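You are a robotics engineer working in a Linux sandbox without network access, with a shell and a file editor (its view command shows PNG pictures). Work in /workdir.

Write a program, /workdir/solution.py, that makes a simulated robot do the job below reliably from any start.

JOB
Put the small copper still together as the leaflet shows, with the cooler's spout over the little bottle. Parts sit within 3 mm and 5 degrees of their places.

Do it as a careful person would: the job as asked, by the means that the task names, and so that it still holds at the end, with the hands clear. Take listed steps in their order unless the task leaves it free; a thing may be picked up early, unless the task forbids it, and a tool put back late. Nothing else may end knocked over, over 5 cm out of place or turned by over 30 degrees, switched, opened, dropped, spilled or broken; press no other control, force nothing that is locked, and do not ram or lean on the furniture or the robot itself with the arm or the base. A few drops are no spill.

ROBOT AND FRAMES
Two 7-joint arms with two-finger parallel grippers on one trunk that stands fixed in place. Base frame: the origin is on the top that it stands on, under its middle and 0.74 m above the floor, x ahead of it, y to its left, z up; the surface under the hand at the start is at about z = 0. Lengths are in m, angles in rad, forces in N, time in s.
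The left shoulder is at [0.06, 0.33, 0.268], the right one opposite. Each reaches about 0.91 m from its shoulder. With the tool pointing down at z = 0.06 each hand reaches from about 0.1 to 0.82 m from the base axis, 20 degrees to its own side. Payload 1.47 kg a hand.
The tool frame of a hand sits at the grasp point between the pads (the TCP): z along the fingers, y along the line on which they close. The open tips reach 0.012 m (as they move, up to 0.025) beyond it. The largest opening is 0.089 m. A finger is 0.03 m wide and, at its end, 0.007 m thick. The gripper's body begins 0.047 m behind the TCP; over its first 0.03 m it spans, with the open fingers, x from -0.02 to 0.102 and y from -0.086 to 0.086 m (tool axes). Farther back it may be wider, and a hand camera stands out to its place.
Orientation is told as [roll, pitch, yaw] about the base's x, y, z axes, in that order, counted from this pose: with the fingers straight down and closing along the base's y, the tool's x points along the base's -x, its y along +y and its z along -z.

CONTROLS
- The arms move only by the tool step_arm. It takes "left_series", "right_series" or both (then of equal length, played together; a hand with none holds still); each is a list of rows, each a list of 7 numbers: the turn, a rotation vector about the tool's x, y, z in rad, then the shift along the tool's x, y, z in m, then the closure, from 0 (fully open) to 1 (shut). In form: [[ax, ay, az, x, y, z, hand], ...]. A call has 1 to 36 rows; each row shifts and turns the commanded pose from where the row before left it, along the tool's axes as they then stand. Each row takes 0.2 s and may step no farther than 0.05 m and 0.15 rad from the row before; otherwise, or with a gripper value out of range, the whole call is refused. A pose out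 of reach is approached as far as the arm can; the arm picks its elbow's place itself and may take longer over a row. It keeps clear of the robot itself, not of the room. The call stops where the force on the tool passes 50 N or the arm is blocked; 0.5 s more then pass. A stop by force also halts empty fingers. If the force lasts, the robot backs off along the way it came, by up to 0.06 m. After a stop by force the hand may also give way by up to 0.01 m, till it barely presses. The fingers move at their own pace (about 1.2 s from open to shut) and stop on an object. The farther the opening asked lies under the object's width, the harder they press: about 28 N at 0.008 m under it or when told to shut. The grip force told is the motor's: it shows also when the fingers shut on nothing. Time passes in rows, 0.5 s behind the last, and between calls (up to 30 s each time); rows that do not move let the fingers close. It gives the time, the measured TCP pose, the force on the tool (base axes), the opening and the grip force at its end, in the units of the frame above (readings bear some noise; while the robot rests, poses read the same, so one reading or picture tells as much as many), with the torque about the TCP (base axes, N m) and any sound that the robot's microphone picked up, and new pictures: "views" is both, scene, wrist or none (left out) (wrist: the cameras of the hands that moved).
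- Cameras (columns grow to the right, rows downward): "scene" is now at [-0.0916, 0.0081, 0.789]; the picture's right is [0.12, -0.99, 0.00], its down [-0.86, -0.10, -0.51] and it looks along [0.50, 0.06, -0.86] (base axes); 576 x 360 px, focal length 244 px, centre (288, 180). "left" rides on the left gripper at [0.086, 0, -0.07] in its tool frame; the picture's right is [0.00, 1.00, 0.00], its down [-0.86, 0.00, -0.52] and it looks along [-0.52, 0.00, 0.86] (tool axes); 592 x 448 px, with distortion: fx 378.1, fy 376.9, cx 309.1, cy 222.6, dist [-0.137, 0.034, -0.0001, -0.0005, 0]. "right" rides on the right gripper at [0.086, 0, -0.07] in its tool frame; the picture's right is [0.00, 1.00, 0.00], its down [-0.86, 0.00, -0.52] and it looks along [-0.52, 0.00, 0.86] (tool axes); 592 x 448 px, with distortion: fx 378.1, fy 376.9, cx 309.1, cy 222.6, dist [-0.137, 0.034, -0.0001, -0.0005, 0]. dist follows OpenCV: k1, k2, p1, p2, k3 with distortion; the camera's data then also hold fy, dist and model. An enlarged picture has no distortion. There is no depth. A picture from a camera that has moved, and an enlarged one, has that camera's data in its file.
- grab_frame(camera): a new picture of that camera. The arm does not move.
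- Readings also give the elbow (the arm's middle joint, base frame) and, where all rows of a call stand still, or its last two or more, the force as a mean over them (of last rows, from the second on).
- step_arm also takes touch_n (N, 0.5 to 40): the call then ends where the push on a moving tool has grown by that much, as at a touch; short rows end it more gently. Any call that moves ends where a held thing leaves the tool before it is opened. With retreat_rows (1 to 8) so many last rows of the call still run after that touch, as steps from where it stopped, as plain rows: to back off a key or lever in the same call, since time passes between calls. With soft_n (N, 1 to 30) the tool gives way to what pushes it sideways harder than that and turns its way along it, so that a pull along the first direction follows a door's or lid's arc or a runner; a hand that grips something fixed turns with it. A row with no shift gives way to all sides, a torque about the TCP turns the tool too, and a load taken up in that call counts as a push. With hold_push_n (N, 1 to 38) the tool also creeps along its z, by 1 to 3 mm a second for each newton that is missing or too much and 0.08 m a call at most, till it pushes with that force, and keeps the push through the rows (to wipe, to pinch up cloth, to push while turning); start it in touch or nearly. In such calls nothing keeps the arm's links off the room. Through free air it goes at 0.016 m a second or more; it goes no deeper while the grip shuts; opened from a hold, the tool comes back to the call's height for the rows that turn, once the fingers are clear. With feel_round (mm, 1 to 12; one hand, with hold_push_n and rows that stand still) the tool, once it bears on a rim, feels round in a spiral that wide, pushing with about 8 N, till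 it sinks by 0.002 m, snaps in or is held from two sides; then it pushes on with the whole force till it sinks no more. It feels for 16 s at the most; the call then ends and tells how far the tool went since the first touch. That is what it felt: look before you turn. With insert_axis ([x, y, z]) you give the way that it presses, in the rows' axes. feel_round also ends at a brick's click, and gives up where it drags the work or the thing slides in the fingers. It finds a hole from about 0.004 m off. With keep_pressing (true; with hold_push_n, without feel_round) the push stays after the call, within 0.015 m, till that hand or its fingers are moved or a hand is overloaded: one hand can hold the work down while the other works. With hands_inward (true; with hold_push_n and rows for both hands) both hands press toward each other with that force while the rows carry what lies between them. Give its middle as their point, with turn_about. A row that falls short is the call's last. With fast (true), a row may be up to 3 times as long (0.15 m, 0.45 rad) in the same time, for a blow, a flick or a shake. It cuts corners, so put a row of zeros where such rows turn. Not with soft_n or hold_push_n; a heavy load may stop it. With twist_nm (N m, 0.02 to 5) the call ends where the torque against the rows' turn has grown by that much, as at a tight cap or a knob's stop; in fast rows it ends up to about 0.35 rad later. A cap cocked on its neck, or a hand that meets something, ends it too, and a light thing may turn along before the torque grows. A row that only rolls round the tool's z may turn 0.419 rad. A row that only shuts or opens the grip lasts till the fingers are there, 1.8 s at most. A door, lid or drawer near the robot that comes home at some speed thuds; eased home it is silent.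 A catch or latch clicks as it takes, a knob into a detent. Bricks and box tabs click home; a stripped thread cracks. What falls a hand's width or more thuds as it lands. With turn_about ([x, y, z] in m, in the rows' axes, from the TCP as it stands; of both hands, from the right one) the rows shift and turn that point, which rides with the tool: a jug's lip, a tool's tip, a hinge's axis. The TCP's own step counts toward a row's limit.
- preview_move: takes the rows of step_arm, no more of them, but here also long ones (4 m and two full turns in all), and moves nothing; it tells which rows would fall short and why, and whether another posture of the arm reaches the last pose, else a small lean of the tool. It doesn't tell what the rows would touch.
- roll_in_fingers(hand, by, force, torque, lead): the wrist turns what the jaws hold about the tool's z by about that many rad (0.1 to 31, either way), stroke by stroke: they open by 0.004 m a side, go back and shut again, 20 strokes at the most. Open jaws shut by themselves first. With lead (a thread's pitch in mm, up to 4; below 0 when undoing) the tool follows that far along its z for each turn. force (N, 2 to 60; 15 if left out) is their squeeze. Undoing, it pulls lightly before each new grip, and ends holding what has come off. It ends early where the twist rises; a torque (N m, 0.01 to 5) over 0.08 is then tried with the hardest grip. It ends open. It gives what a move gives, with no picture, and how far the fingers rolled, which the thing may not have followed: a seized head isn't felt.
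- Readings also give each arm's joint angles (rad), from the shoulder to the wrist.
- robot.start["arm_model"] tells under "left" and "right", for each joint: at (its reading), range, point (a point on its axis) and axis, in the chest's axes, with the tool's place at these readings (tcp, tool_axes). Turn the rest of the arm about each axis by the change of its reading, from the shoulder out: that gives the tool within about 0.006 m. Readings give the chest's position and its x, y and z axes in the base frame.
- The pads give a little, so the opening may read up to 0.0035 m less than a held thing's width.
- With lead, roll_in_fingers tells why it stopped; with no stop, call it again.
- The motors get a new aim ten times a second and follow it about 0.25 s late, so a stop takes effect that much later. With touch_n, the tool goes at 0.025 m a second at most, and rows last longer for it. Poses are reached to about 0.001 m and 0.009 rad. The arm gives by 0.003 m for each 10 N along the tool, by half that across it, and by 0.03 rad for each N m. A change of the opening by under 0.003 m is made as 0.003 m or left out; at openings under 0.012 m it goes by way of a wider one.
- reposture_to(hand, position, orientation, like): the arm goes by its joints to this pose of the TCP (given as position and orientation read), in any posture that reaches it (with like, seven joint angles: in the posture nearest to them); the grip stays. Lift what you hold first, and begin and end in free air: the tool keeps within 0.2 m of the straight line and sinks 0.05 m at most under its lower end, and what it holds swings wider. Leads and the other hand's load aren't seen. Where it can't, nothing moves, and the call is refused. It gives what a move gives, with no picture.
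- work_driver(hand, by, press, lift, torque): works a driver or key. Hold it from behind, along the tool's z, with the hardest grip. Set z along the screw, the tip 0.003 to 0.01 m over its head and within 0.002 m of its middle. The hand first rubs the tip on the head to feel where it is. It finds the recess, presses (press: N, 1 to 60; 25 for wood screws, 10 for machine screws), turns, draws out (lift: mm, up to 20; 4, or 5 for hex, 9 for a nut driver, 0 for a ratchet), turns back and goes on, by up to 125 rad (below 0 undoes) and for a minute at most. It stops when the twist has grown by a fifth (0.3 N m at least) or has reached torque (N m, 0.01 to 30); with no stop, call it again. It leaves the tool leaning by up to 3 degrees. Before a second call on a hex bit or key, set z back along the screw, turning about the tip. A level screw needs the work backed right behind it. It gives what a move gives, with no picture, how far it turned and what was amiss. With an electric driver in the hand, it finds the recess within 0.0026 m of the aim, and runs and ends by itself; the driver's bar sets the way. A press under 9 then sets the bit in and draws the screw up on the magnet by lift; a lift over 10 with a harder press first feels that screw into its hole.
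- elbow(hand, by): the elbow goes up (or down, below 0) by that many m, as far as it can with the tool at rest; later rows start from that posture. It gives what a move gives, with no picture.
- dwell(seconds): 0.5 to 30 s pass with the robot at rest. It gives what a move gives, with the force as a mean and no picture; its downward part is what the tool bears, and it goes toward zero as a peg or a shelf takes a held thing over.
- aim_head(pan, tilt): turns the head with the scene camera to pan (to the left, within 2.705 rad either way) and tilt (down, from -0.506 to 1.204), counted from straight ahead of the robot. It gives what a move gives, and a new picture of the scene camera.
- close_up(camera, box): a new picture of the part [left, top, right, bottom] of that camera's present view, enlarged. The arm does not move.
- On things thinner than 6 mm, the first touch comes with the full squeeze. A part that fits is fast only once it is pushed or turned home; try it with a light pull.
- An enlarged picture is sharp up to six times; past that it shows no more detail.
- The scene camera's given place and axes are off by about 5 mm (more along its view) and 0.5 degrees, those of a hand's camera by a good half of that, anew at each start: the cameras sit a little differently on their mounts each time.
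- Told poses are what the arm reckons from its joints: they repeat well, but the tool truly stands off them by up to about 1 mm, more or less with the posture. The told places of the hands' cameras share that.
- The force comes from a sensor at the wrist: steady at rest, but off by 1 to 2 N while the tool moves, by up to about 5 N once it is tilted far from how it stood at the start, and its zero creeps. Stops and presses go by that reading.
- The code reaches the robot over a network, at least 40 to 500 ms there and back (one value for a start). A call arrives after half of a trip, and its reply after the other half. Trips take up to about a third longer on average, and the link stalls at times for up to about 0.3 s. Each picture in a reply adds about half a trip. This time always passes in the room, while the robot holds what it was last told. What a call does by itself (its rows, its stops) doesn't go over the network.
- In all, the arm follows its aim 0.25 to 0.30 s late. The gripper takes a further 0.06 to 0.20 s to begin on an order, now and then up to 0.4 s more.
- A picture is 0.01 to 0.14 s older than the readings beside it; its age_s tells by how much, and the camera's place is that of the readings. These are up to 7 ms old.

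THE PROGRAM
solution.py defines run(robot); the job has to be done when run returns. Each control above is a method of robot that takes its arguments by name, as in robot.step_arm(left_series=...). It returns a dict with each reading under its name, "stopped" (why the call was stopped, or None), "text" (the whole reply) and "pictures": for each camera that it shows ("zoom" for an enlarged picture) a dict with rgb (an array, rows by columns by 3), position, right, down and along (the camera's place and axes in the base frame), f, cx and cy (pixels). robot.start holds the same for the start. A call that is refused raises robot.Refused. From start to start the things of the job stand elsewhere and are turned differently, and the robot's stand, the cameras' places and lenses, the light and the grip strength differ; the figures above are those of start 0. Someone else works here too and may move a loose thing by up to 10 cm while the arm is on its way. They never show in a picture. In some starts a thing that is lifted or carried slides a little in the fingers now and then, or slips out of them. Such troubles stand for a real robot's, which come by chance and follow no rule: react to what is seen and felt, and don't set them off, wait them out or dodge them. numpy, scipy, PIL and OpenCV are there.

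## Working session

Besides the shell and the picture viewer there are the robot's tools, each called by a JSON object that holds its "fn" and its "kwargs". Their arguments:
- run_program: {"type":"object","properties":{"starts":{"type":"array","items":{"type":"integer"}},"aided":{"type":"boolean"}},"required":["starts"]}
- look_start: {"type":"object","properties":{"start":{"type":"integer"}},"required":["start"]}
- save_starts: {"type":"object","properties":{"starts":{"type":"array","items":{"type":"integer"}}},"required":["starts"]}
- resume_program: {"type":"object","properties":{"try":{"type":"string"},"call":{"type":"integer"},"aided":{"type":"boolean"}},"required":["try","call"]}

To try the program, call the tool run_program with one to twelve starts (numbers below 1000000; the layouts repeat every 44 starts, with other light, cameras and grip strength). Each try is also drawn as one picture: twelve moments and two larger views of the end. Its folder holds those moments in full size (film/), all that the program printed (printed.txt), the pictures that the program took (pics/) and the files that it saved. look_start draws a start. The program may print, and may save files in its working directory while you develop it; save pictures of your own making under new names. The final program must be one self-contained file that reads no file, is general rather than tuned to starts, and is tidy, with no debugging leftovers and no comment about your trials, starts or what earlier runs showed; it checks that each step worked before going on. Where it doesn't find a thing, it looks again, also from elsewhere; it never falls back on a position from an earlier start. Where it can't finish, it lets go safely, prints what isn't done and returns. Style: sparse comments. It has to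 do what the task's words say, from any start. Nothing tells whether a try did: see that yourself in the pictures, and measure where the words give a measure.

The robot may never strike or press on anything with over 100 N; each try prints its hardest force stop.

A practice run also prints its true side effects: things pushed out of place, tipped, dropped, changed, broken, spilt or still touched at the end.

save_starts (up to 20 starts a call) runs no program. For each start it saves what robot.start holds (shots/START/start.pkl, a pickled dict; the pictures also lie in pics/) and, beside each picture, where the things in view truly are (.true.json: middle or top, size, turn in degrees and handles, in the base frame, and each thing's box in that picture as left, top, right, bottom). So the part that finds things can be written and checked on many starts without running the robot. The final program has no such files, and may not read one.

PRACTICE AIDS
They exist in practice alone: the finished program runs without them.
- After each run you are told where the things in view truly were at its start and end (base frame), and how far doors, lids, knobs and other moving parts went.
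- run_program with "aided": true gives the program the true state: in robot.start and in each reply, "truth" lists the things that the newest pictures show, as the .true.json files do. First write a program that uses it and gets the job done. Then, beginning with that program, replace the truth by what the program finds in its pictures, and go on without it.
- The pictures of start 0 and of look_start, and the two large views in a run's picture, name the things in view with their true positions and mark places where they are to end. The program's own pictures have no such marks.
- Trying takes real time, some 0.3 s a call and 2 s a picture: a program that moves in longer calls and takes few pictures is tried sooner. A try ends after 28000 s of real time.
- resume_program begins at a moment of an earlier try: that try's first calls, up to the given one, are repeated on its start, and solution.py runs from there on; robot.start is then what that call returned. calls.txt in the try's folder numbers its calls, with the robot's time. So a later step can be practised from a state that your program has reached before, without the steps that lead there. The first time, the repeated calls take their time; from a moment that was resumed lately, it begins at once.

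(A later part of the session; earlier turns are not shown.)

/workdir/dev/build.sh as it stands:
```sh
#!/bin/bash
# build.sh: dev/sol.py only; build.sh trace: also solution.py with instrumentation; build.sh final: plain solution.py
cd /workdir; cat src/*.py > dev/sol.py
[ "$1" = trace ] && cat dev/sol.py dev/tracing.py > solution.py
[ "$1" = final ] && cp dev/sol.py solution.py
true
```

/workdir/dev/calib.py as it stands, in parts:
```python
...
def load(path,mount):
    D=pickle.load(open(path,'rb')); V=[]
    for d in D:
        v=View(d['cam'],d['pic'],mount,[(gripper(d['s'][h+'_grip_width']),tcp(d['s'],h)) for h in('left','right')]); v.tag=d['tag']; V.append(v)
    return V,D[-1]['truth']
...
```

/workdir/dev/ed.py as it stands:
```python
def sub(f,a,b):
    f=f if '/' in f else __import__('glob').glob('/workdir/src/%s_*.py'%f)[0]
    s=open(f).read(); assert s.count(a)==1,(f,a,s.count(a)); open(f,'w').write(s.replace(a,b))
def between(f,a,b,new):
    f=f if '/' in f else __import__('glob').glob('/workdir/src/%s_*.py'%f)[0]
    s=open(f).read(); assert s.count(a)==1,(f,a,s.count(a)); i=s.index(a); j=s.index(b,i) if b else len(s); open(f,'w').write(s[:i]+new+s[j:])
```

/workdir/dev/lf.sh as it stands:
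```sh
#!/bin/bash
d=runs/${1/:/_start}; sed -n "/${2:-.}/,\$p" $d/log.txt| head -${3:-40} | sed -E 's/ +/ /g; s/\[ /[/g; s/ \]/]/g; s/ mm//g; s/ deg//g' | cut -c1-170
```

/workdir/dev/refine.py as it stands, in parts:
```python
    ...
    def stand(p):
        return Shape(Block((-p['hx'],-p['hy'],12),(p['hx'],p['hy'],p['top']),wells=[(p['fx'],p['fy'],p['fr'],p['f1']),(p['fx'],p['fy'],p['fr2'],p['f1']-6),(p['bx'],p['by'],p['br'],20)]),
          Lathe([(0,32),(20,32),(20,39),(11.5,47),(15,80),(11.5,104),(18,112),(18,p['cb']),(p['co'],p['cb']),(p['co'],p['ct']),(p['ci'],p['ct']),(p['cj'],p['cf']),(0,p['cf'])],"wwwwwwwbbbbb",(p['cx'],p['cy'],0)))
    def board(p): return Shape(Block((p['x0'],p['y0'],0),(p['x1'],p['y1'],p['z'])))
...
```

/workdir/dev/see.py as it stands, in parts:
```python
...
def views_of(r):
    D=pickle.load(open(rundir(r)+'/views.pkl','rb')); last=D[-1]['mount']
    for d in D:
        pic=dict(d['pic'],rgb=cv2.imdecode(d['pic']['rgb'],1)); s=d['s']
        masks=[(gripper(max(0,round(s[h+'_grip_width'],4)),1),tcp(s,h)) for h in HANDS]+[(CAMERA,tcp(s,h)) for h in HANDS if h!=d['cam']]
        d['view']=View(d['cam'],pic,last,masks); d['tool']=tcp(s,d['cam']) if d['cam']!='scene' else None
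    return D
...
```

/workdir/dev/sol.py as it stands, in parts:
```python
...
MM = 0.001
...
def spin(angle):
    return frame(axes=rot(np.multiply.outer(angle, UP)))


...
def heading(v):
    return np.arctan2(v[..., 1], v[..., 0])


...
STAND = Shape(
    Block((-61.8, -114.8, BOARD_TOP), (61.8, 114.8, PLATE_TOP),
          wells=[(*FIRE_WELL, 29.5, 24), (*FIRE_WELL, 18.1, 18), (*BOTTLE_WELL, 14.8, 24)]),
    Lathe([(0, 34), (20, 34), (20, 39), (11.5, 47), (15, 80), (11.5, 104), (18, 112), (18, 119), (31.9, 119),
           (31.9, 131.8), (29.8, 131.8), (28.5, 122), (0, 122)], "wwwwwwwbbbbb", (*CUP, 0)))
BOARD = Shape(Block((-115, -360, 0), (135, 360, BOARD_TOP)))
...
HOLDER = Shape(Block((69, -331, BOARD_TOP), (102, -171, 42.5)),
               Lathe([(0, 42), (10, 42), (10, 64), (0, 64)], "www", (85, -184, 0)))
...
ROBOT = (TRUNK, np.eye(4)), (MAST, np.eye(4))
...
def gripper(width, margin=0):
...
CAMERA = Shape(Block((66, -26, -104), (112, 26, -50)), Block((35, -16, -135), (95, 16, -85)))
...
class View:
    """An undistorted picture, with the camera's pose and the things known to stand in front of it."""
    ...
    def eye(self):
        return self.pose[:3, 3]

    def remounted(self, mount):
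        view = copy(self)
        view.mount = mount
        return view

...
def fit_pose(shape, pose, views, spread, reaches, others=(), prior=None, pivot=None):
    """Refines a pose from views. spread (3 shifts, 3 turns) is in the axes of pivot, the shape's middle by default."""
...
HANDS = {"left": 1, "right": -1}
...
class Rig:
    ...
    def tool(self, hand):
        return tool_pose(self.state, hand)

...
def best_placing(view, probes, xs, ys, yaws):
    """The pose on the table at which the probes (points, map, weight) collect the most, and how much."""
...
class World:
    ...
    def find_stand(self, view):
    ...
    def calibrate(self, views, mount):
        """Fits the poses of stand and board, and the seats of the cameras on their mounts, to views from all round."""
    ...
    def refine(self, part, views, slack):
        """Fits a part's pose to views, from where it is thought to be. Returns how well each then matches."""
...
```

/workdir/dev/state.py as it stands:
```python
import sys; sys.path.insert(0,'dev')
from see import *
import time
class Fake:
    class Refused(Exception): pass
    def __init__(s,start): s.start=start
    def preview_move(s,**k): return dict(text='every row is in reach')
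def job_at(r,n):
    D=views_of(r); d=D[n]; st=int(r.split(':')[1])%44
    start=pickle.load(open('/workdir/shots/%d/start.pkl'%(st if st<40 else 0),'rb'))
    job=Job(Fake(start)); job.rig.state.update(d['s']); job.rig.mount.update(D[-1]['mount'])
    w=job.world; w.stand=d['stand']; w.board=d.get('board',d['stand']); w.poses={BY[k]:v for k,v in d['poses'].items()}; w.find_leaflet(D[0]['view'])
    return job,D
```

{"fn": "run_program", "kwargs": {"starts": [0,1,2,5,8,25,34,38], "aided": true}}

```text
start 0: the program ran to its end; ended at 669 s after 361 calls; force stops 0; side effects: none; picture: runs/016_start0/film.png
truly, at the start (base frame, m): spirit burner middle [0.528, 0.315, 0.017], turned 97.0 degrees; fire drum middle [0.223, 0.342, 0.035], turned 36.0 degrees; copper boiler middle [0.512, 0.156, 0.048], turned -85.0 degrees; brass lavender column middle [0.477, 0.056, 0.038], turned 112.0 degrees; copper onion head middle [0.328, -0.201, 0.049], turned 138.0 degrees; little bottle middle [0.2, -0.256, 0.014], turned 87.0 degrees; copper cooler middle [0.313, -0.3, 0.06], turned -90.0 degrees; swan neck pipe middle [0.44, -0.235, 0.061], turned -90.0 degrees; still leaflet middle [0.619, -0.303, 0.133], turned -88.0 degrees; still stand middle [0.355, 0.015, 0.072], turned -90.0 degrees; still board middle [0.365, 0.015, 0.032], turned -90.0 degrees
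truly, at the end (base frame, m): spirit burner middle [0.36, 0.074, 0.04], turned -4.0 degrees; fire drum middle [0.359, 0.075, 0.052], turned 89.0 degrees; copper boiler middle [0.359, 0.075, 0.112], turned -75.0 degrees; brass lavender column middle [0.36, 0.075, 0.168], turned 119.0 degrees; copper onion head middle [0.36, 0.075, 0.219], turned 142.0 degrees; little bottle middle [0.318, -0.056, 0.054], turned -70.0 degrees; copper cooler middle [0.36, -0.055, 0.17], turned -90.0 degrees; swan neck pipe middle [0.369, 0.01, 0.251], turned -83.0 degrees
truly, parts that move: fruit cabinet fifth third drawer slides from 0 (shut) to 296 (open) mm: 0 at the start, 0 to 0 on the way, 0 at the end; egg timer dial turns from 0 (shut) to 300 (open) degrees: 0 at the start, 0 to 0 on the way, 0 at the end
The still is assembled.

start 1: the program ran to its end; ended at 659 s after 319 calls; force stops 0; side effects: none; picture: runs/016_start1/film.png
truly, at the start (base frame, m): spirit burner middle [0.267, 0.168, 0.034], turned 146.0 degrees; fire drum middle [0.27, 0.266, 0.04], turned -84.0 degrees; copper boiler middle [0.477, 0.077, 0.054], turned 91.0 degrees; brass lavender column middle [0.48, 0.26, 0.038], turned 145.0 degrees; copper onion head middle [0.152, -0.208, 0.024], turned 64.0 degrees; little bottle middle [0.2, -0.294, 0.014], turned 88.0 degrees; copper cooler middle [0.346, -0.332, 0.06], turned 40.0 degrees; swan neck pipe middle [0.44, -0.285, 0.061], turned -90.0 degrees; still stand middle [0.355, -0.035, 0.072], turned -90.0 degrees; still board middle [0.365, -0.035, 0.032], turned -90.0 degrees; still leaflet middle [0.63, -0.307, 0.133], turned -88.0 degrees
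truly, at the end (base frame, m): fire drum middle [0.36, 0.024, 0.052], turned -83.0 degrees; copper boiler middle [0.36, 0.024, 0.112], turned 91.0 degrees; brass lavender column middle [0.36, 0.025, 0.168], turned 149.0 degrees; copper onion head middle [0.152, -0.208, 0.024], turned 64.0 degrees; little bottle middle [0.2, -0.294, 0.014], turned 88.0 degrees; copper cooler middle [0.346, -0.332, 0.06], turned 40.0 degrees; swan neck pipe middle [0.44, -0.285, 0.061], turned -90.0 degrees
truly, parts that move: fruit cabinet fifth third drawer slides from 0 (shut) to 296 (open) mm: 0 at the start, 0 to 0 on the way, 0 at the end
Stopped: the head won't go into place. Not in place: head, bottle, cooler, pipe.

start 2: the program ran to its end; ended at 448 s after 208 calls; force stops 0; side effects: none; picture: runs/016_start2/film.png
truly, at the start (base frame, m): spirit burner middle [0.3, 0.281, 0.034], turned -62.0 degrees; fire drum middle [0.206, 0.387, 0.034], turned -160.0 degrees; copper boiler middle [0.463, 0.204, 0.048], turned 177.0 degrees; brass lavender column middle [0.255, 0.189, 0.038], turned 9.0 degrees; copper onion head middle [0.103, 0.008, 0.024], turned 86.0 degrees; little bottle middle [0.142, -0.208, 0.03], turned 72.0 degrees; copper cooler middle [0.263, -0.3, 0.06], turned -90.0 degrees; swan neck pipe middle [0.39, -0.235, 0.061], turned -90.0 degrees; still stand middle [0.305, 0.015, 0.072], turned -90.0 degrees; still board middle [0.315, 0.015, 0.032], turned -90.0 degrees; still leaflet middle [0.564, -0.267, 0.133], turned -90.0 degrees; egg timer dial middle [0.85, 0.238, 0.184], turned to 0.0 degrees (shut 0.0, open 300.0); fruit cabinet fifth third drawer middle [0.75, 0.364, -0.05], slid to 0.0 (shut 0.0, open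 0.296)
truly, at the end (base frame, m): fire drum middle [0.31, 0.075, 0.052], turned -154.0 degrees; copper boiler middle [0.309, 0.075, 0.112], turned -160.0 degrees; brass lavender column middle [0.309, 0.076, 0.168], turned 8.0 degrees; copper onion head middle [0.103, 0.008, 0.024], turned 86.0 degrees; little bottle middle [0.142, -0.208, 0.03], turned 72.0 degrees; copper cooler middle [0.263, -0.3, 0.06], turned -90.0 degrees; swan neck pipe middle [0.39, -0.235, 0.061], turned -90.0 degrees
truly, parts that move: egg timer dial turns from 0 (shut) to 300 (open) degrees: 0 at the start, 0 to 0 on the way, 0 at the end; fruit cabinet fifth third drawer slides from 0 (shut) to 296 (open) mm: 0 at the start, 0 to 0 on the way, 0 at the end
Stopped: the head won't go into place. Not in place: head, bottle, cooler, pipe.

start 5: the program ran to its end; ended at 173 s after 94 calls; force stops 0; side effects: none; picture: runs/016_start5/film.png
truly, at the start (base frame, m): spirit burner middle [0.205, 0.15, 0.034], turned -2.0 degrees; fire drum middle [0.214, 0.327, 0.04], turned 64.0 degrees; copper boiler middle [0.343, 0.268, 0.054], turned 5.0 degrees; brass lavender column middle [0.457, 0.368, 0.033], turned -94.0 degrees; copper onion head middle [0.23, -0.118, 0.049], turned -15.0 degrees; little bottle middle [0.176, -0.223, 0.03], turned -70.0 degrees; copper cooler middle [0.263, -0.25, 0.06], turned -90.0 degrees; swan neck pipe middle [0.39, -0.185, 0.061], turned -90.0 degrees; still leaflet middle [0.582, -0.213, 0.133], turned -89.0 degrees; still stand middle [0.305, 0.065, 0.072], turned -90.0 degrees; still board middle [0.315, 0.065, 0.032], turned -90.0 degrees
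truly, at the end (base frame, m): spirit burner middle [0.205, 0.15, 0.034], turned -2.0 degrees; fire drum middle [0.214, 0.327, 0.04], turned 64.0 degrees; copper boiler middle [0.343, 0.268, 0.054], turned 5.0 degrees; brass lavender column middle [0.457, 0.368, 0.033], turned -94.0 degrees; copper onion head middle [0.23, -0.118, 0.049], turned -15.0 degrees; little bottle middle [0.176, -0.223, 0.03], turned -70.0 degrees; copper cooler middle [0.263, -0.25, 0.06], turned -90.0 degrees; swan neck pipe middle [0.39, -0.185, 0.061], turned -90.0 degrees
Stopped: the stand can't be found. Not in place: burner, drum, boiler, column, head, bottle, cooler, pipe.

start 8: the program ran to its end; ended at 561 s after 289 calls; force stops 0; side effects: none; picture: runs/016_start8/film.png
truly, at the start (base frame, m): spirit burner middle [0.251, -0.105, 0.034], turned -169.0 degrees; fire drum middle [0.16, 0.376, 0.028], turned 84.0 degrees; copper boiler middle [0.354, 0.283, 0.054], turned 100.0 degrees; brass lavender column middle [0.327, 0.384, 0.038], turned -115.0 degrees; copper onion head middle [0.431, 0.102, 0.049], turned -121.0 degrees; little bottle middle [0.168, -0.177, 0.03], turned -109.0 degrees; copper cooler middle [0.263, -0.25, 0.06], turned -90.0 degrees; swan neck pipe middle [0.39, -0.185, 0.061], turned -90.0 degrees; still leaflet middle [0.576, -0.201, 0.133], turned -89.0 degrees; still stand middle [0.305, 0.065, 0.072], turned -90.0 degrees; still board middle [0.315, 0.065, 0.032], turned -90.0 degrees
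truly, at the end (base frame, m): fire drum middle [0.309, 0.125, 0.052], turned 90.0 degrees; copper boiler middle [0.31, 0.125, 0.112], turned 99.0 degrees; brass lavender column middle [0.31, 0.124, 0.168], turned -134.0 degrees; copper onion head middle [0.31, 0.124, 0.219], turned -123.0 degrees; little bottle middle [0.27, -0.006, 0.054], turned -106.0 degrees; copper cooler middle [0.311, -0.004, 0.17], turned -91.0 degrees; swan neck pipe middle [0.319, 0.06, 0.251], turned -82.0 degrees
truly, parts that move: fruit cabinet fifth third drawer slides from 0 (shut) to 296 (open) mm: 0 at the start, 0 to 0 on the way, 0 at the end
The still is assembled.

start 25: the program ran to its end; ended at 830 s after 397 calls; force stops 0; side effects: none; picture: runs/016_start25/film.png
truly, at the start (base frame, m): spirit burner middle [0.334, 0.297, 0.034], turned 8.0 degrees; fire drum middle [0.199, 0.322, 0.028], turned 108.0 degrees; copper boiler middle [0.42, 0.255, 0.054], turned -90.0 degrees; brass lavender column middle [0.549, 0.382, 0.026], turned -99.0 degrees; copper onion head middle [0.292, -0.104, 0.049], turned -93.0 degrees; little bottle middle [0.225, -0.14, 0.03], turned -105.0 degrees; copper cooler middle [0.313, -0.25, 0.06], turned -90.0 degrees; swan neck pipe middle [0.44, -0.185, 0.061], turned -90.0 degrees; still stand middle [0.355, 0.065, 0.072], turned -90.0 degrees; still board middle [0.365, 0.065, 0.032], turned -90.0 degrees; still leaflet middle [0.633, -0.196, 0.133], turned -89.0 degrees
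truly, at the end (base frame, m): spirit burner middle [0.36, 0.124, 0.04], turned 12.0 degrees; fire drum middle [0.359, 0.124, 0.052], turned -11.0 degrees; copper boiler middle [0.36, 0.124, 0.112], turned -101.0 degrees; brass lavender column middle [0.608, 0.374, 0.027], turned -153.0 degrees; copper onion head middle [0.292, -0.104, 0.049], turned -93.0 degrees; little bottle middle [0.225, -0.14, 0.03], turned -105.0 degrees; copper cooler middle [0.313, -0.25, 0.06], turned -90.0 degrees; swan neck pipe middle [0.44, -0.185, 0.061], turned -90.0 degrees
truly, parts that move: fruit cabinet fifth third drawer slides from 0 (shut) to 296 (open) mm: 0 at the start, 0 to 0 on the way, 0 at the end; egg timer dial turns from 0 (shut) to 300 (open) degrees: 0 at the start, 0 to 0 on the way, 0 at the end
Stopped: the column won't go into place. Not in place: column, head, bottle, cooler, pipe.

start 34: the program ran to its end; ended at 664 s after 328 calls; force stops 0; side effects: none; picture: runs/016_start34/film.png
truly, at the start (base frame, m): spirit burner middle [0.336, 0.235, 0.034], turned -163.0 degrees; fire drum middle [0.254, 0.349, 0.04], turned 119.0 degrees; copper boiler middle [0.477, 0.212, 0.054], turned 67.0 degrees; brass lavender column middle [0.476, 0.334, 0.038], turned -72.0 degrees; copper onion head middle [0.323, -0.287, 0.049], turned -178.0 degrees; little bottle middle [0.193, -0.21, 0.014], turned 90.0 degrees; copper cooler middle [0.166, -0.008, 0.024], turned -95.0 degrees; swan neck pipe middle [0.44, -0.235, 0.061], turned -90.0 degrees; still stand middle [0.355, 0.015, 0.072], turned -90.0 degrees; still board middle [0.365, 0.015, 0.032], turned -90.0 degrees; still leaflet middle [0.612, -0.319, 0.133], turned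 -90.0 degrees
truly, at the end (base frame, m): spirit burner middle [0.36, 0.075, 0.04], turned -161.0 degrees; fire drum middle [0.359, 0.075, 0.052], turned 161.0 degrees; copper boiler middle [0.36, 0.075, 0.112], turned 61.0 degrees; brass lavender column middle [0.36, 0.075, 0.168], turned -71.0 degrees; copper onion head middle [0.36, 0.075, 0.219], turned 99.0 degrees; little bottle middle [0.319, -0.056, 0.054], turned -166.0 degrees; copper cooler middle [0.36, -0.056, 0.17], turned -91.0 degrees; swan neck pipe middle [0.369, 0.01, 0.251], turned -83.0 degrees
truly, parts that move: fruit cabinet fifth third drawer slides from 0 (shut) to 296 (open) mm: 0 at the start, 0 to 0 on the way, 0 at the end; egg timer dial turns from 0 (shut) to 300 (open) degrees: 0 at the start, 0 to 0 on the way, 0 at the end
The still is assembled.

start 38: the program ran to its end; ended at 1034 s after 452 calls; force stops 0; side effects: none; picture: runs/016_start38/film.png
truly, at the start (base frame, m): spirit burner middle [0.458, 0.211, 0.026], turned -166.0 degrees; fire drum middle [0.201, 0.392, 0.034], turned -80.0 degrees; copper boiler middle [0.245, 0.202, 0.054], turned -156.0 degrees; brass lavender column middle [0.349, 0.349, 0.038], turned -104.0 degrees; copper onion head middle [0.255, -0.155, 0.049], turned -90.0 degrees; little bottle middle [0.156, -0.263, 0.014], turned 90.0 degrees; copper cooler middle [0.124, -0.142, 0.024], turned -86.0 degrees; swan neck pipe middle [0.39, -0.235, 0.061], turned -90.0 degrees; still stand middle [0.305, 0.015, 0.072], turned -90.0 degrees; still board middle [0.315, 0.015, 0.032], turned -90.0 degrees; still leaflet middle [0.575, -0.265, 0.133], turned -87.0 degrees
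truly, at the end (base frame, m): spirit burner middle [0.31, 0.075, 0.04], turned -131.0 degrees; fire drum middle [0.309, 0.074, 0.052], turned -66.0 degrees; copper boiler middle [0.309, 0.075, 0.112], turned -157.0 degrees; brass lavender column middle [0.309, 0.075, 0.168], turned -105.0 degrees; copper onion head middle [0.31, 0.074, 0.219], turned -93.0 degrees; little bottle middle [0.269, -0.056, 0.054], turned 134.0 degrees; copper cooler middle [0.124, -0.142, 0.024], turned -86.0 degrees; swan neck pipe middle [0.39, -0.235, 0.061], turned -90.0 degrees
truly, parts that move: fruit cabinet fifth third drawer slides from 0 (shut) to 296 (open) mm: 0 at the start, 0 to 0 on the way, 0 at the end; egg timer dial turns from 0 (shut) to 300 (open) degrees: 0 at the start, 0 to 0 on the way, 0 at the end
Stopped: the bottle won't go into place. Not in place: bottle, cooler, pipe.
```

```bash
cd /workdir && cat > dev/ls.sh <<'E'
#!/bin/bash
# ls.sh 016:1 [from-regex] [n]: events only
d=runs/${1/:/_start}; sed -n "/${2:-.}/,\$p" $d/log.txt | grep -E "PLAN|PUT|search|found|REPOS|refused|NOTE|STOP|TRAVEL|MISF|MOVED|calibrate|Error|File" | grep -v TOUCH | head -${3:-40} | sed -E 's/^ *[0-9]+ +//; s/ +/ /g; s/\[ /[/g; s/ \]/]/g; s/ mm//g; s/ deg//g; s/views .*//; s/ lean 0 to -?[0-9]+//g' | cut -c1-150
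E
bash dev/ls.sh 016:5 . 4; bash dev/ls.sh 016:1 "found head" 1;  bash dev/ls.sh 016:1 "PUT column" 14; echo; bash dev/ls.sh 016:2 "found head" 1; bash dev/ls.sh 016:2 "PUT column" 6; echo; bash dev/ls.sh 016:25 "PUT boiler" 22
```

```text
22 calibrate False 9 (302.4 63.6 -0.0) tilt 0.0 to 0 [0. 0. 0.] [0. 0. 0.] left [0. 0. 0.] [0. 0. 0.] right [0. 0. 0.] [0. 0. 0.] scene [0. 0. 0.] [0.
42 calibrate False 9 (305.9 65.7 0.0) tilt 0.0 to 0 [-3.6 -2.1 -0.] [0. 0. 4.1] left [0. 0. 0.] [0. 0. 0.] right [0. 0. 0.] [0. 0. 0.] scene [0. 0. 0.
62 calibrate False 9 (307.7 65.4 0.0) tilt 0.0 to 0 [-5.3 -1.8 -0.] [0. 0. 4.] left [0. 0. 0.] [0. 0. 0.] right [0. 0. 0.] [0. 0. 0.] scene [0. 0. 0.]
22 found head (182.9 -220.0 40.5) tilt 115.7 to 159 score 0.85 |err [-0.2 0.2 0.4] tilt 115 yaw 64.0
177 PUT column True misfit 0.17 [0.5 0.1 0.] [-0. 0. 0.4]
178 preview refused left (169 -209 76) lean 24 to 91 cam 153
178 preview refused left (169 -209 76) lean 24 to 91 cam 153
178 preview refused left (169 -209 76) lean 24 to 91 cam 153
178 preview refused left (169 -209 76) lean 24 to 91 cam -27
178 preview refused left (169 -209 76) lean 24 to 91 cam -27
178 preview refused left (169 -209 76) lean 24 to 91 cam -27
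178 PLAN head 92s None
197 search ['head'] 
197 found head (182.8 -220.1 40.0) tilt 115.7 to 159 score 0.81 |err [-0.2 0.1 -0.] tilt 115 yaw 64.0
197 preview refused left (361 277 120) lean 31 to 7 cam -83
197 preview refused left (361 277 120) lean 31 to 7 cam -83
197 preview refused left (361 277 120) lean 31 to 7 cam -83
197 PLAN head 115s None

22 found head (136.2 8.9 39.3) tilt 115.2 to -178 score 1.02 |err [-0.2 -0.5 -0.5] tilt 114 yaw 86.0
93 PUT column True misfit 0.23 [-0.3 0.6 0.] [0. -0. -0.1]
94 preview refused left (303 421 116) lean 5 to 166 cam -177
94 preview refused left (303 421 116) lean 5 to 166 cam -177
94 preview refused left (303 331 123) lean 5 to 166 cam -177
94 PLAN head 90s None
113 search ['head'] 

94 PUT boiler True misfit 0.16 [-0.4 -0.2 0.] [-0. -0. -14.9]
95 PLAN column 58s l w53 c1.6 pick (547 383 40) lean 17 to 158 cam 173 place (444 381 52) lean 17 to 113 cam 128 STAGING column
113 PUT column True misfit 99.09 [71.2 272.8 -105.3] [47. 77.3 -32.7]
114 PLAN column 7s l w53 c3.5 pick (457 359 53) lean 31 to -70 cam -46 place (364 139 188) lean 60 to 75 cam -105
122 STOP step_arm stopped in row 6 (left hand): the held thing left the tool
122 TRAVEL FAILED left (364 139 218) lean 60 to 75 cam -105 [-0.3 -0.1 0.5 2.1 -0.4 1.4 -0.6]
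132 PUT column False misfit inf lost
151 search ['column'] 
151 found column NOT
162 preview refused right (170 19 323) lean 14 to -57 cam 123
162 preview refused right (170 19 323) lean 14 to -57 cam 123
165 search ['column'] 
165 found column NOT
179 search ['column'] 
179 found column NOT
198 search ['column'] 
198 found column NOT
212 search ['column'] 
212 found column NOT
226 search ['column'] 
226 found column NOT
245 search ['column'] 
```

```bash
cd /workdir && cat > /tmp/t.py <<'E'
import sys; sys.path.insert(0,'dev')
from state import *
import sol
np.set_printoptions(precision=2,suppress=True)
oa=sol.align
def al(*a,**k):
    x,s=oa(*a,**k)
    if len(x)>10: print(x*1e3,'\n',s[::2],s[1::2])
    return x,s
sol.align=al
for r in ('016:5','013:5'):
    D=views_of(r); m={c:np.eye(4) for c in D[0]['mount']}; V=[d['view'].remounted(m) for d in D[:9]]
    w0=World(); w0.find_stand(V[0]); print(w0.stand[:3,3]*1e3,np.degrees(heading(w0.stand[:3,0]))); print(w0.calibrate(V,m))
E
python3 /tmp/t.py; grep calibrate runs/016_start5/log.txt | cut -c1-100
```

```text
[297.87  62.01   0.  ] 7.246151623388037
[   6.56    2.21 -125.59   -5.19    0.52  -44.52    0.09    3.86   -0.29    3.29   -0.69    1.97   -0.47   -2.      1.51    4.66   -0.41    4.02   -0.81    1.42    1.37
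    3.31   -0.64   -1.32   -3.72] 
 [0.59 0.61 0.66 0.66 0.53 0.58 0.72 0.66 0.59] [0.27 0.13 0.16 0.18 0.19 0.22 0.18 0.18 0.19]
False
[304.97  65.35   0.  ] 1.3664162683051584
[ -0.98  -0.19 -23.5   -1.37  -0.13 -24.13   0.09   3.93  -0.76   3.96  -2.39   2.03   1.04  -2.59   0.61   3.92  -2.92   5.25  -1.16  -1.27   3.4    0.67   0.73   2.02
  -0.67] 
 [0.59 0.61 0.67 0.65 0.54 0.6  0.71 0.65 0.59] [0.78 0.76 0.7  0.74 0.72 0.82 0.69 0.8  0.74]
True
 103  22 calibrate False 9 (302.4 63.6 -0.0) tilt 0.0 to 0 [0. 0. 0.] mm [0. 0. 0.] deg left [0. 0. 
 206  42 calibrate False 9 (305.9 65.7 0.0) tilt 0.0 to 0 [-3.6 -2.1 -0. ] mm [0.  0.  4.1] deg left
 299  62 calibrate False 9 (307.7 65.4 0.0) tilt 0.0 to 0 [-5.3 -1.8 -0. ] mm [0. 0. 4.] deg left [0
```

```bash
cd /workdir/dev && cat > /tmp/e.py <<'E'
import sys; sys.path.insert(0,'/workdir/dev')
from ed import *
between('g','        if self.board is None:\n            shape, yaws','    def stand_is_there','''        anew = not (self.poses or self.last_seen)
        yaws = np.arange(0, 2 * np.pi, 0.06) if anew else heading(self.stand[:3, 0]) + np.arange(-1, 1, 0.06)
        pose, _ = best_placing(view, probes, np.arange(0.18, 0.5, 0.008), np.arange(-0.25, 0.3, 0.008), yaws)
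        spread, reaches = [6 * MM, 6 * MM, 0, 0, 0, 0.04], [0.016, 0.008, 0.004, 0.002]
        pose, (support,) = max((fit_pose(STAND, pose @ spin(turn), [view], spread, reaches) for turn in (-0.1, 0, 0.1)),
                               key=lambda fit: fit[1][0])
        if support > 0.3:
            self.stand = pose
            if anew:
                self.board, _ = fit_pose(BOARD, pose, [view], spread, reaches, [(STAND, pose), (HOLDER, pose)])
        return support > 0.3

''')
E
python3 /tmp/e.py; cd ..; bash dev/build.sh; cat > dev/tstand.py <<'E'
from state import *
import json
out=[]
for r in sorted(glob.glob('runs/01[2-9]_*/views.pkl')):
    D=views_of('./'+r[:-10]); v=D[0]['view'].remounted({c:np.eye(4) for c in D[0]['mount']}); w=World(); ok=w.find_stand(v)
    st=int(r.split('start')[1].split('/')[0]); t=[x for x in json.load(open(glob.glob('shots/%d/pics/*scene.true.json'%(st%44))[0]))['things'] if x['name']=='still stand'][0]
    out.append('%d:%s'%(st,'%.0f/%.1f/%.0f/%.1f'%(np.linalg.norm(w.stand[:2,3]-t['centre'][:2])*1e3,np.degrees(heading(w.stand[:3,0])),np.linalg.norm(w.board[:2,3]-w.stand[:2,3])*1e3,np.degrees(heading(w.board[:3,0]))) if ok else 'FAIL'))
print(*out); out=[]
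for st in range(40):
    s=pickle.load(open('shots/%d/start.pkl'%st,'rb')); rig=Rig(Fake(s))
    masks=[(sh,rig.tool(h)) for h in HANDS for sh in (gripper(.089,1),CAMERA)]+[*map(rig.arm_shape,HANDS),ROBOT[0]]
    v=View('scene',s['pictures']['scene'],rig.mount,masks); w=World(); ok=w.find_stand(v)
    t=[x for x in json.load(open(glob.glob('shots/%d/pics/*scene.true.json'%st)[0]))['things'] if x['name']=='still stand'][0]
    out.append('%d:%s'%(st,'%.0f/%.1f/%.0f/%.1f'%(np.linalg.norm(w.stand[:2,3]-t['centre'][:2])*1e3,np.degrees(heading(w.stand[:3,0])),np.linalg.norm(w.board[:2,3]-w.stand[:2,3])*1e3,np.degrees(heading(w.board[:3,0]))) if ok else 'FAIL'))
print(*out)
E
python3 dev/tstand.py
```

```text
3:12/-0.4/8/0.1 35:2/-0.1/3/-0.2 5:2/-0.0/2/-0.1 8:5/0.3/3/0.2 0:3/-0.2/3/-0.3 14:3/-0.5/9/0.2 19:5/-0.0/3/0.1 38:5/0.1/3/0.0 5:2/-0.2/2/-0.1 8:4/0.2/3/0.3 0:4/-0.3/3/-0.3 1:7/-0.4/4/-0.3 2:7/-0.7/2/-0.6 25:4/0.0/5/0.1 34:12/0.1/4/0.3 38:5/0.1/3/0.0 5:2/-0.0/2/-0.1 8:5/0.2/2/-0.0
0:3/-0.2/3/-0.3 1:7/0.1/2/-0.2 2:7/-0.7/2/-0.5 3:12/0.2/8/0.1 4:7/0.2/2/0.1 5:1/-0.3/1/-0.0 6:10/-0.0/1/0.8 7:11/-0.1/3/-0.3 8:5/-0.0/2/0.1 9:5/0.2/5/0.1 10:17/-0.2/2/-0.1 11:9/-0.3/6/-0.4 12:3/0.2/3/-0.2 13:10/0.1/3/-0.2 14:4/0.3/9/0.1 15:2/0.1/4/-0.5 16:5/0.6/3/0.6 17:8/0.5/3/0.3 18:4/-0.6/2/-0.6 19:4/0.6/1/0.1 20:6/-0.6/3/-0.6 21:16/1.1/6/-0.2 22:4/0.3/2/0.5 23:5/0.1/4/0.3 24:4/0.4/3/0.1 25:4/0.1/5/0.2 26:7/-0.3/8/-1.2 27:4/-0.2/2/0.5 28:17/0.1/3/-0.3 29:3/-0.2/1/0.5 30:8/0.6/5/0.2 31:13/0.7/6/-0.1 32:3/-0.1/3/-0.3 33:3/-0.4/1/0.2 34:13/0.3/4/0.2 35:2/-0.2/1/0.3 36:3/0.5/1/0.3 37:12/0.5/3/0.0 38:5/0.0/3/0.1 39:5/0.1/4/0.1
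```

```bash
cd /workdir; bash dev/ls.sh 016:38 "PLAN drum" 45 | grep -v found; grep -c "refine.*sup" runs/016_start1/log.txt;  bash dev/ls.sh 016:1 "PLAN burner" 22 | grep -v found
```

```text
40 PLAN drum 12s l w58 c2.5 pick (202 399 53) lean 33 to 40 cam 8 place (313 77 71) lean 30 to 30 cam 30
57 PUT drum True misfit 0.32 [-0. -1. 0.] [-0. 0. 60.1]
58 PLAN boiler 6s r w53 c1.5 pick (244 202 95) cam -14 place (309 75 153) cam -15
75 PUT boiler True misfit 0.08 [0.2 0. 0.] [0. 0. 0.2]
76 PLAN column 5s l w53 c1.2 pick (348 350 60) cam 2 place (309 75 190) cam 0
93 PUT column True misfit 0.25 [-0.7 -0.3 0.] [0. -0. 0.3]
94 PLAN head 5s l w18 c1.4 pick (255 -155 95) cam -177 place (309 75 265) cam -180
111 PUT head True misfit 0.14 [0.1 -0.4 0.] [0. 0. 0.2]
112 PLAN bottle 62s r w28 c5.2 pick (175 -264 35) lean 28 to 1 cam 2 place (305 315 48) lean 28 to -134 cam -133 STAGING bottle
144 PUT bottle False misfit inf lost
163 search ['bottle'] 
163 preview refused left (134 -266 65) lean 29 to -3 cam 3
163 PLAN bottle 82s r w28 c6.8 pick (171 -265 36) lean 29 to -3 cam 3 place (310 322 48) lean 29 to -138 cam -132 STAGING bottle
182 PUT bottle False misfit inf lost
201 search ['bottle'] 
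201 PLAN bottle 74s r w28 c7.8 pick (176 -264 41) lean 25 to -0 cam -1 place (309 320 54) lean 25 to -135 cam -136 STAGING bottle
248 PUT bottle False misfit inf lost
267 search ['bottle'] 
267 PLAN bottle 58s r w28 c6.6 pick (180 -256 37) lean 41 to 9 cam 171 place (307 314 49) lean 41 to -126 cam 36 STAGING bottle
284 PUT bottle True misfit inf lost
303 search ['bottle'] 
303 PLAN bottle 16s l w28 c4.4 pick (314 331 47) lean 31 to 31 cam 46 place (458 438 32) lean 60 to 120 cam -60 STAGING bottle
320 PUT bottle True misfit 172.03 [201.8 474.4 -24.] [-0. 0. 120.3]
321 PLAN bottle 6s l w16 c1.5 pick (470 419 73) cam -120 place (268 -55 97) cam -180
338 PUT bottle True misfit 1.94 [-2.8 -0.6 5.] [0. -0.1 60.]
14
22 PLAN burner 41s r w10 c2.2 pick (267 168 64) cam 175 place (360 25 70) cam 180
39 PUT burner True misfit 1.62 [-1.8 0.4 4.2] [0.2 -1.4 0.1]
40 PLAN burner 4s l w10 c1.8 pick (356 25 75) lean 1 to -173 cam -180 place (360 25 70) cam 180
48 STOP step_arm stopped in row 1 (left hand): the held thing left the tool
48 TRAVEL FAILED left (360 25 105) cam 180 [-0.1 0.1 0.9 2.4 -0.1 0.7 -2.3]
53 PUT burner False misfit inf lost
72 search ['burner'] 
72 PLAN burner 10s r w10 c2.6 pick (360 20 73) lean 13 to -88 cam 87 place (360 25 70) cam 90
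89 PUT burner True misfit 0.21 [0.6 0.3 0.] [-0. 0. 15.]
90 PLAN drum 9s r w58 c1.7 pick (269 262 57) lean 15 to -106 cam 74 place (358 20 69) lean 15 to -105 cam 75
107 PUT drum True misfit 0.20 [-0.3 -0.5 0.] [-0. 0. 14.9]
108 PLAN boiler 3s l w53 c1.1 pick (478 77 95) cam -151 place (360 25 153) cam -150
116 STOP step_arm stopped in row 5 (left hand): the held thing left the tool
116 TRAVEL FAILED left (360 25 183) cam -150 [-0.5 0.1 1.2 2.1 -0.1 1. -1.9]
123 PUT boiler False misfit inf lost
142 search ['boiler'] 
142 PLAN boiler 10s l w53 c1.5 pick (476 78 95) cam 62 place (360 25 153) cam 60
159 PUT boiler True misfit 0.45 [1. -0.9 0.] [0. 0. -0.1]
160 PLAN column 4s l w53 c0.9 pick (481 260 60) cam -49 place (360 25 190) cam -45
177 PUT column True misfit 0.17 [0.5 0.1 0.] [-0. 0. 0.4]
```

```bash
cd /workdir; f() { bash dev/lf.sh "$@" | cut -d' ' -f3- | sed -E 's/tilt [0-9.]+ to -?[0-9]+//; s/ lean 0 to -?[0-9]+//; s/\{.touch_n.: ([0-9]+)\}/T\1/; s/ off (\[[^]]*\]) \[[^]]*\]/ off \1/; s/step_arm stopped in //'; }; f 016:1 "PLAN burner" 30 | tail -25; f 016:1 "PLAN boiler" 16 | tail -11;  f 016:25 "PLAN column 7s" 14 | tail -10
```

```text
27 go r 2 T5 (266 168 64) cam 175 off [-0.6 -0.4 -0.1] F [-0.2 0. -0.2] w29.6 
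28 grip r 0 ->9.5 F [-0.4 -0.7 2.2]
29 go r 1 (266 168 95) cam 175 off [-0.5 -1.3 -1.] F [0.1 -0.4 -0.7] w9.5 
30 go r 10 (360 25 105) cam 180 off [0.6 1.5 -0.2] F [-0.1 -0.2 -0.4] w9.5 
31 gauge #10 burner sup 0.71 in tool [0.1 -0.4 0.6] [0. -0.2 0.] |err [-2.1 -0.3 0.8] tilt 0 yaw 150.0
31 seat [-1.8 -0.1 0.] [0. 0. 0.]
32 go r 1 (358 25 106) cam 180 off [0.2 0.4 0.2] F [0. -0.1 -0.9] w9.5 
33 go r 1 T5 (358 25 90) cam 180 off [-0.7 -1. -0.] F [0. 0.1 -0.6] w9.5 
34 STOP row 15 (right hand): TOUCH
34 go r 17 T4 (358 25 65) cam 180 off [0.3 0.3 6.4] F [0. 0. 0.6] w9.5 SHORT
34 lower 0.4 [0.3 0.3 0.4] [0.1 0.1 0.1] F [0. 0. 0.6]
35 grip r 30 ->30.4 F [0. 0. 0.1]
36 go r 2 T12 (359 25 146) cam -180 off [-0.3 -0.4 0.2] F [0.1 0.1 -0.3] w30.4 
38 go r 22 (280 -550 400) cam 94 off [0.1 1.1 1.] F [-0.2 -0.1 -0.1] w30.4 
39 refine #11 burner sup 0.58 0.64 (357.7 25.2 22.2)  moved [-0.3 0. 3.9] [0. -1.5 -0.] |err [-2.8 0.1 3.9] tilt 0 yaw 151.0
39 PUT burner True misfit 1.62 [-1.8 0.4 4.2] [0.2 -1.4 0.1]
40 stock STAND 0.59 0.4 pipe 0.95 cool 1.04 bott 1.21 head 0.82 colu 1.01 boil 0.98 drum 1.26 burn 1.14 | undone 8
40 PLAN burner 4s l w10 c1.8 pick (356 25 75) lean 1 to -173 cam -180 place (360 25 70) cam 180
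41 grip l 30 ->29.9 F [-0.3 -0.3 0.1]
42 go l 21 (355 25 150) lean 1 to -173 cam -180 off [0.5 0.3 -1.1] F [-0.2 -0.1 0.1] w29.9 
43 refine #14 burner sup 0.65 0.73 (359.9 25.7 18.0)  moved [2.2 0.5 -4.2] [-0.2 1.4 0.] |err [-0.1 0.7 -0.3] tilt 0 yaw 151.0
44 go l 1 (360 26 135) cam -180 off [0.7 0.4 -0.] F [0.5 0.4 -0.2] w29.9 
45 go l 2 T5 (360 26 70) cam -180 off [-0.1 0.6 0.2] F [-0.7 0.4 0.5] w29.9 
46 grip l 0 ->9.5 F [-0.5 -0.7 2.5]
47 go l 1 (360 26 106) cam -180 off [-0.8 0.6 -0.8] F [0. -0.1 0.3] w6.8 
113 go l 2 T5 (477 78 95) cam -151 off [-0.4 0.1 -0.1] F [0. 0.3 0.5] w72.8 
114 grip l 0 ->52.9 F [-0.4 -1. 3.1]
115 go l 1 (478 78 126) cam -151 off [-0.6 0.3 -0.8] F [-0.1 -0.2 -2.1] w52.9 
116 STOP row 5 (left hand): the held thing left the tool
116 go l 10 (360 25 183) cam -150 off [89. 40. 0.4] F [-0.3 0.1 0.2] w10.0 SHORT
116 TRAVEL FAILED left (360 25 183) cam -150 [-0.5 0.1 1.2 2.1 -0.1 1. -1.9]
118 STOP row 8 (left hand): TOUCH
118 go l 123 T4 (449 65 0) cam -151 off [0.3 0.1 120.6] F [0.3 0.3 0.7] w0.0 SHORT
119 grip l 73 ->72.8 F [0.4 -0.2 0.7]
120 go l 2 T12 (449 64 196) cam -151 off [-0.4 -0.2 -0.8] F [-0.1 0.4 -0.1] w72.8 
122 go l 19 (280 550 400) cam -94 off [0.3 0.1 1.4] F [0.3 0.1 0.4] w72.8 
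118 go l 1 (467 329 109) lean 31 to -71 cam -46 off [-0.4 -0.4 0.] F [-0.5 -1.8 -0.1] w72.8 
119 go l 2 T5 (456 360 54) lean 31 to -71 cam -46 off [-1. 0.3 -0.] F [-0.9 -1.6 0.] w72.8 
120 grip l 0 ->52.8 F [-1. -1.9 -0.1]
121 go l 1 (456 360 84) lean 31 to -70 cam -46 off [0.3 0.4 -0.9] F [-1. -1.4 -1.3] w52.8 
122 STOP row 6 (left hand): the held thing left the tool
122 go l 24 (364 139 218) lean 60 to 75 cam -105 off [91.8 221.1 39.8] F [-0.5 -1.6 -0.5] w8.0 SHORT
122 TRAVEL FAILED left (364 139 218) lean 60 to 75 cam -105 [-0.3 -0.1 0.5 2.1 -0.4 1.4 -0.6]
127 STOP row 3 (left hand): TOUCH
127 go l 172 T4 (456 360 0) lean 30 to -70 cam -46 off [0.2 0.9 40.9] F [-0.8 -1.4 0.3] w0.0 SHORT
128 grip l 73 ->73.2 F [-0.1 -1. 1.4]
```

```bash
cd /workdir && ls && ls src dev && wc -l src/*.py
```

```text
dev
pics
runs
shots
solution.py
src
start0
tab.py
dev:
base0.py
build.sh
calib.py
chk.py
collect.py
colours.py
ed.py
find1.py
gam.py
lf.sh
lg.sh
ls.sh
meas.py
mem.py
mont.py
obs.py
plan1.py
plan2.py
plan3.py
prep.py
ref2.py
refine.py
refparts.py
see.py
sol.py
state.py
tracing.py
tstand.py
views.py
world0.py
world1.py

src:
a_geometry.py
b_models.py
c_edges.py
d_search.py
e_arm.py
f_rig.py
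g_world.py
h_plan.py
i_job.py
  307 src/a_geometry.py
  127 src/b_models.py
  235 src/c_edges.py
  159 src/d_search.py
   73 src/e_arm.py
  103 src/f_rig.py
  253 src/g_world.py
  248 src/h_plan.py
  246 src/i_job.py
 1751 total
```

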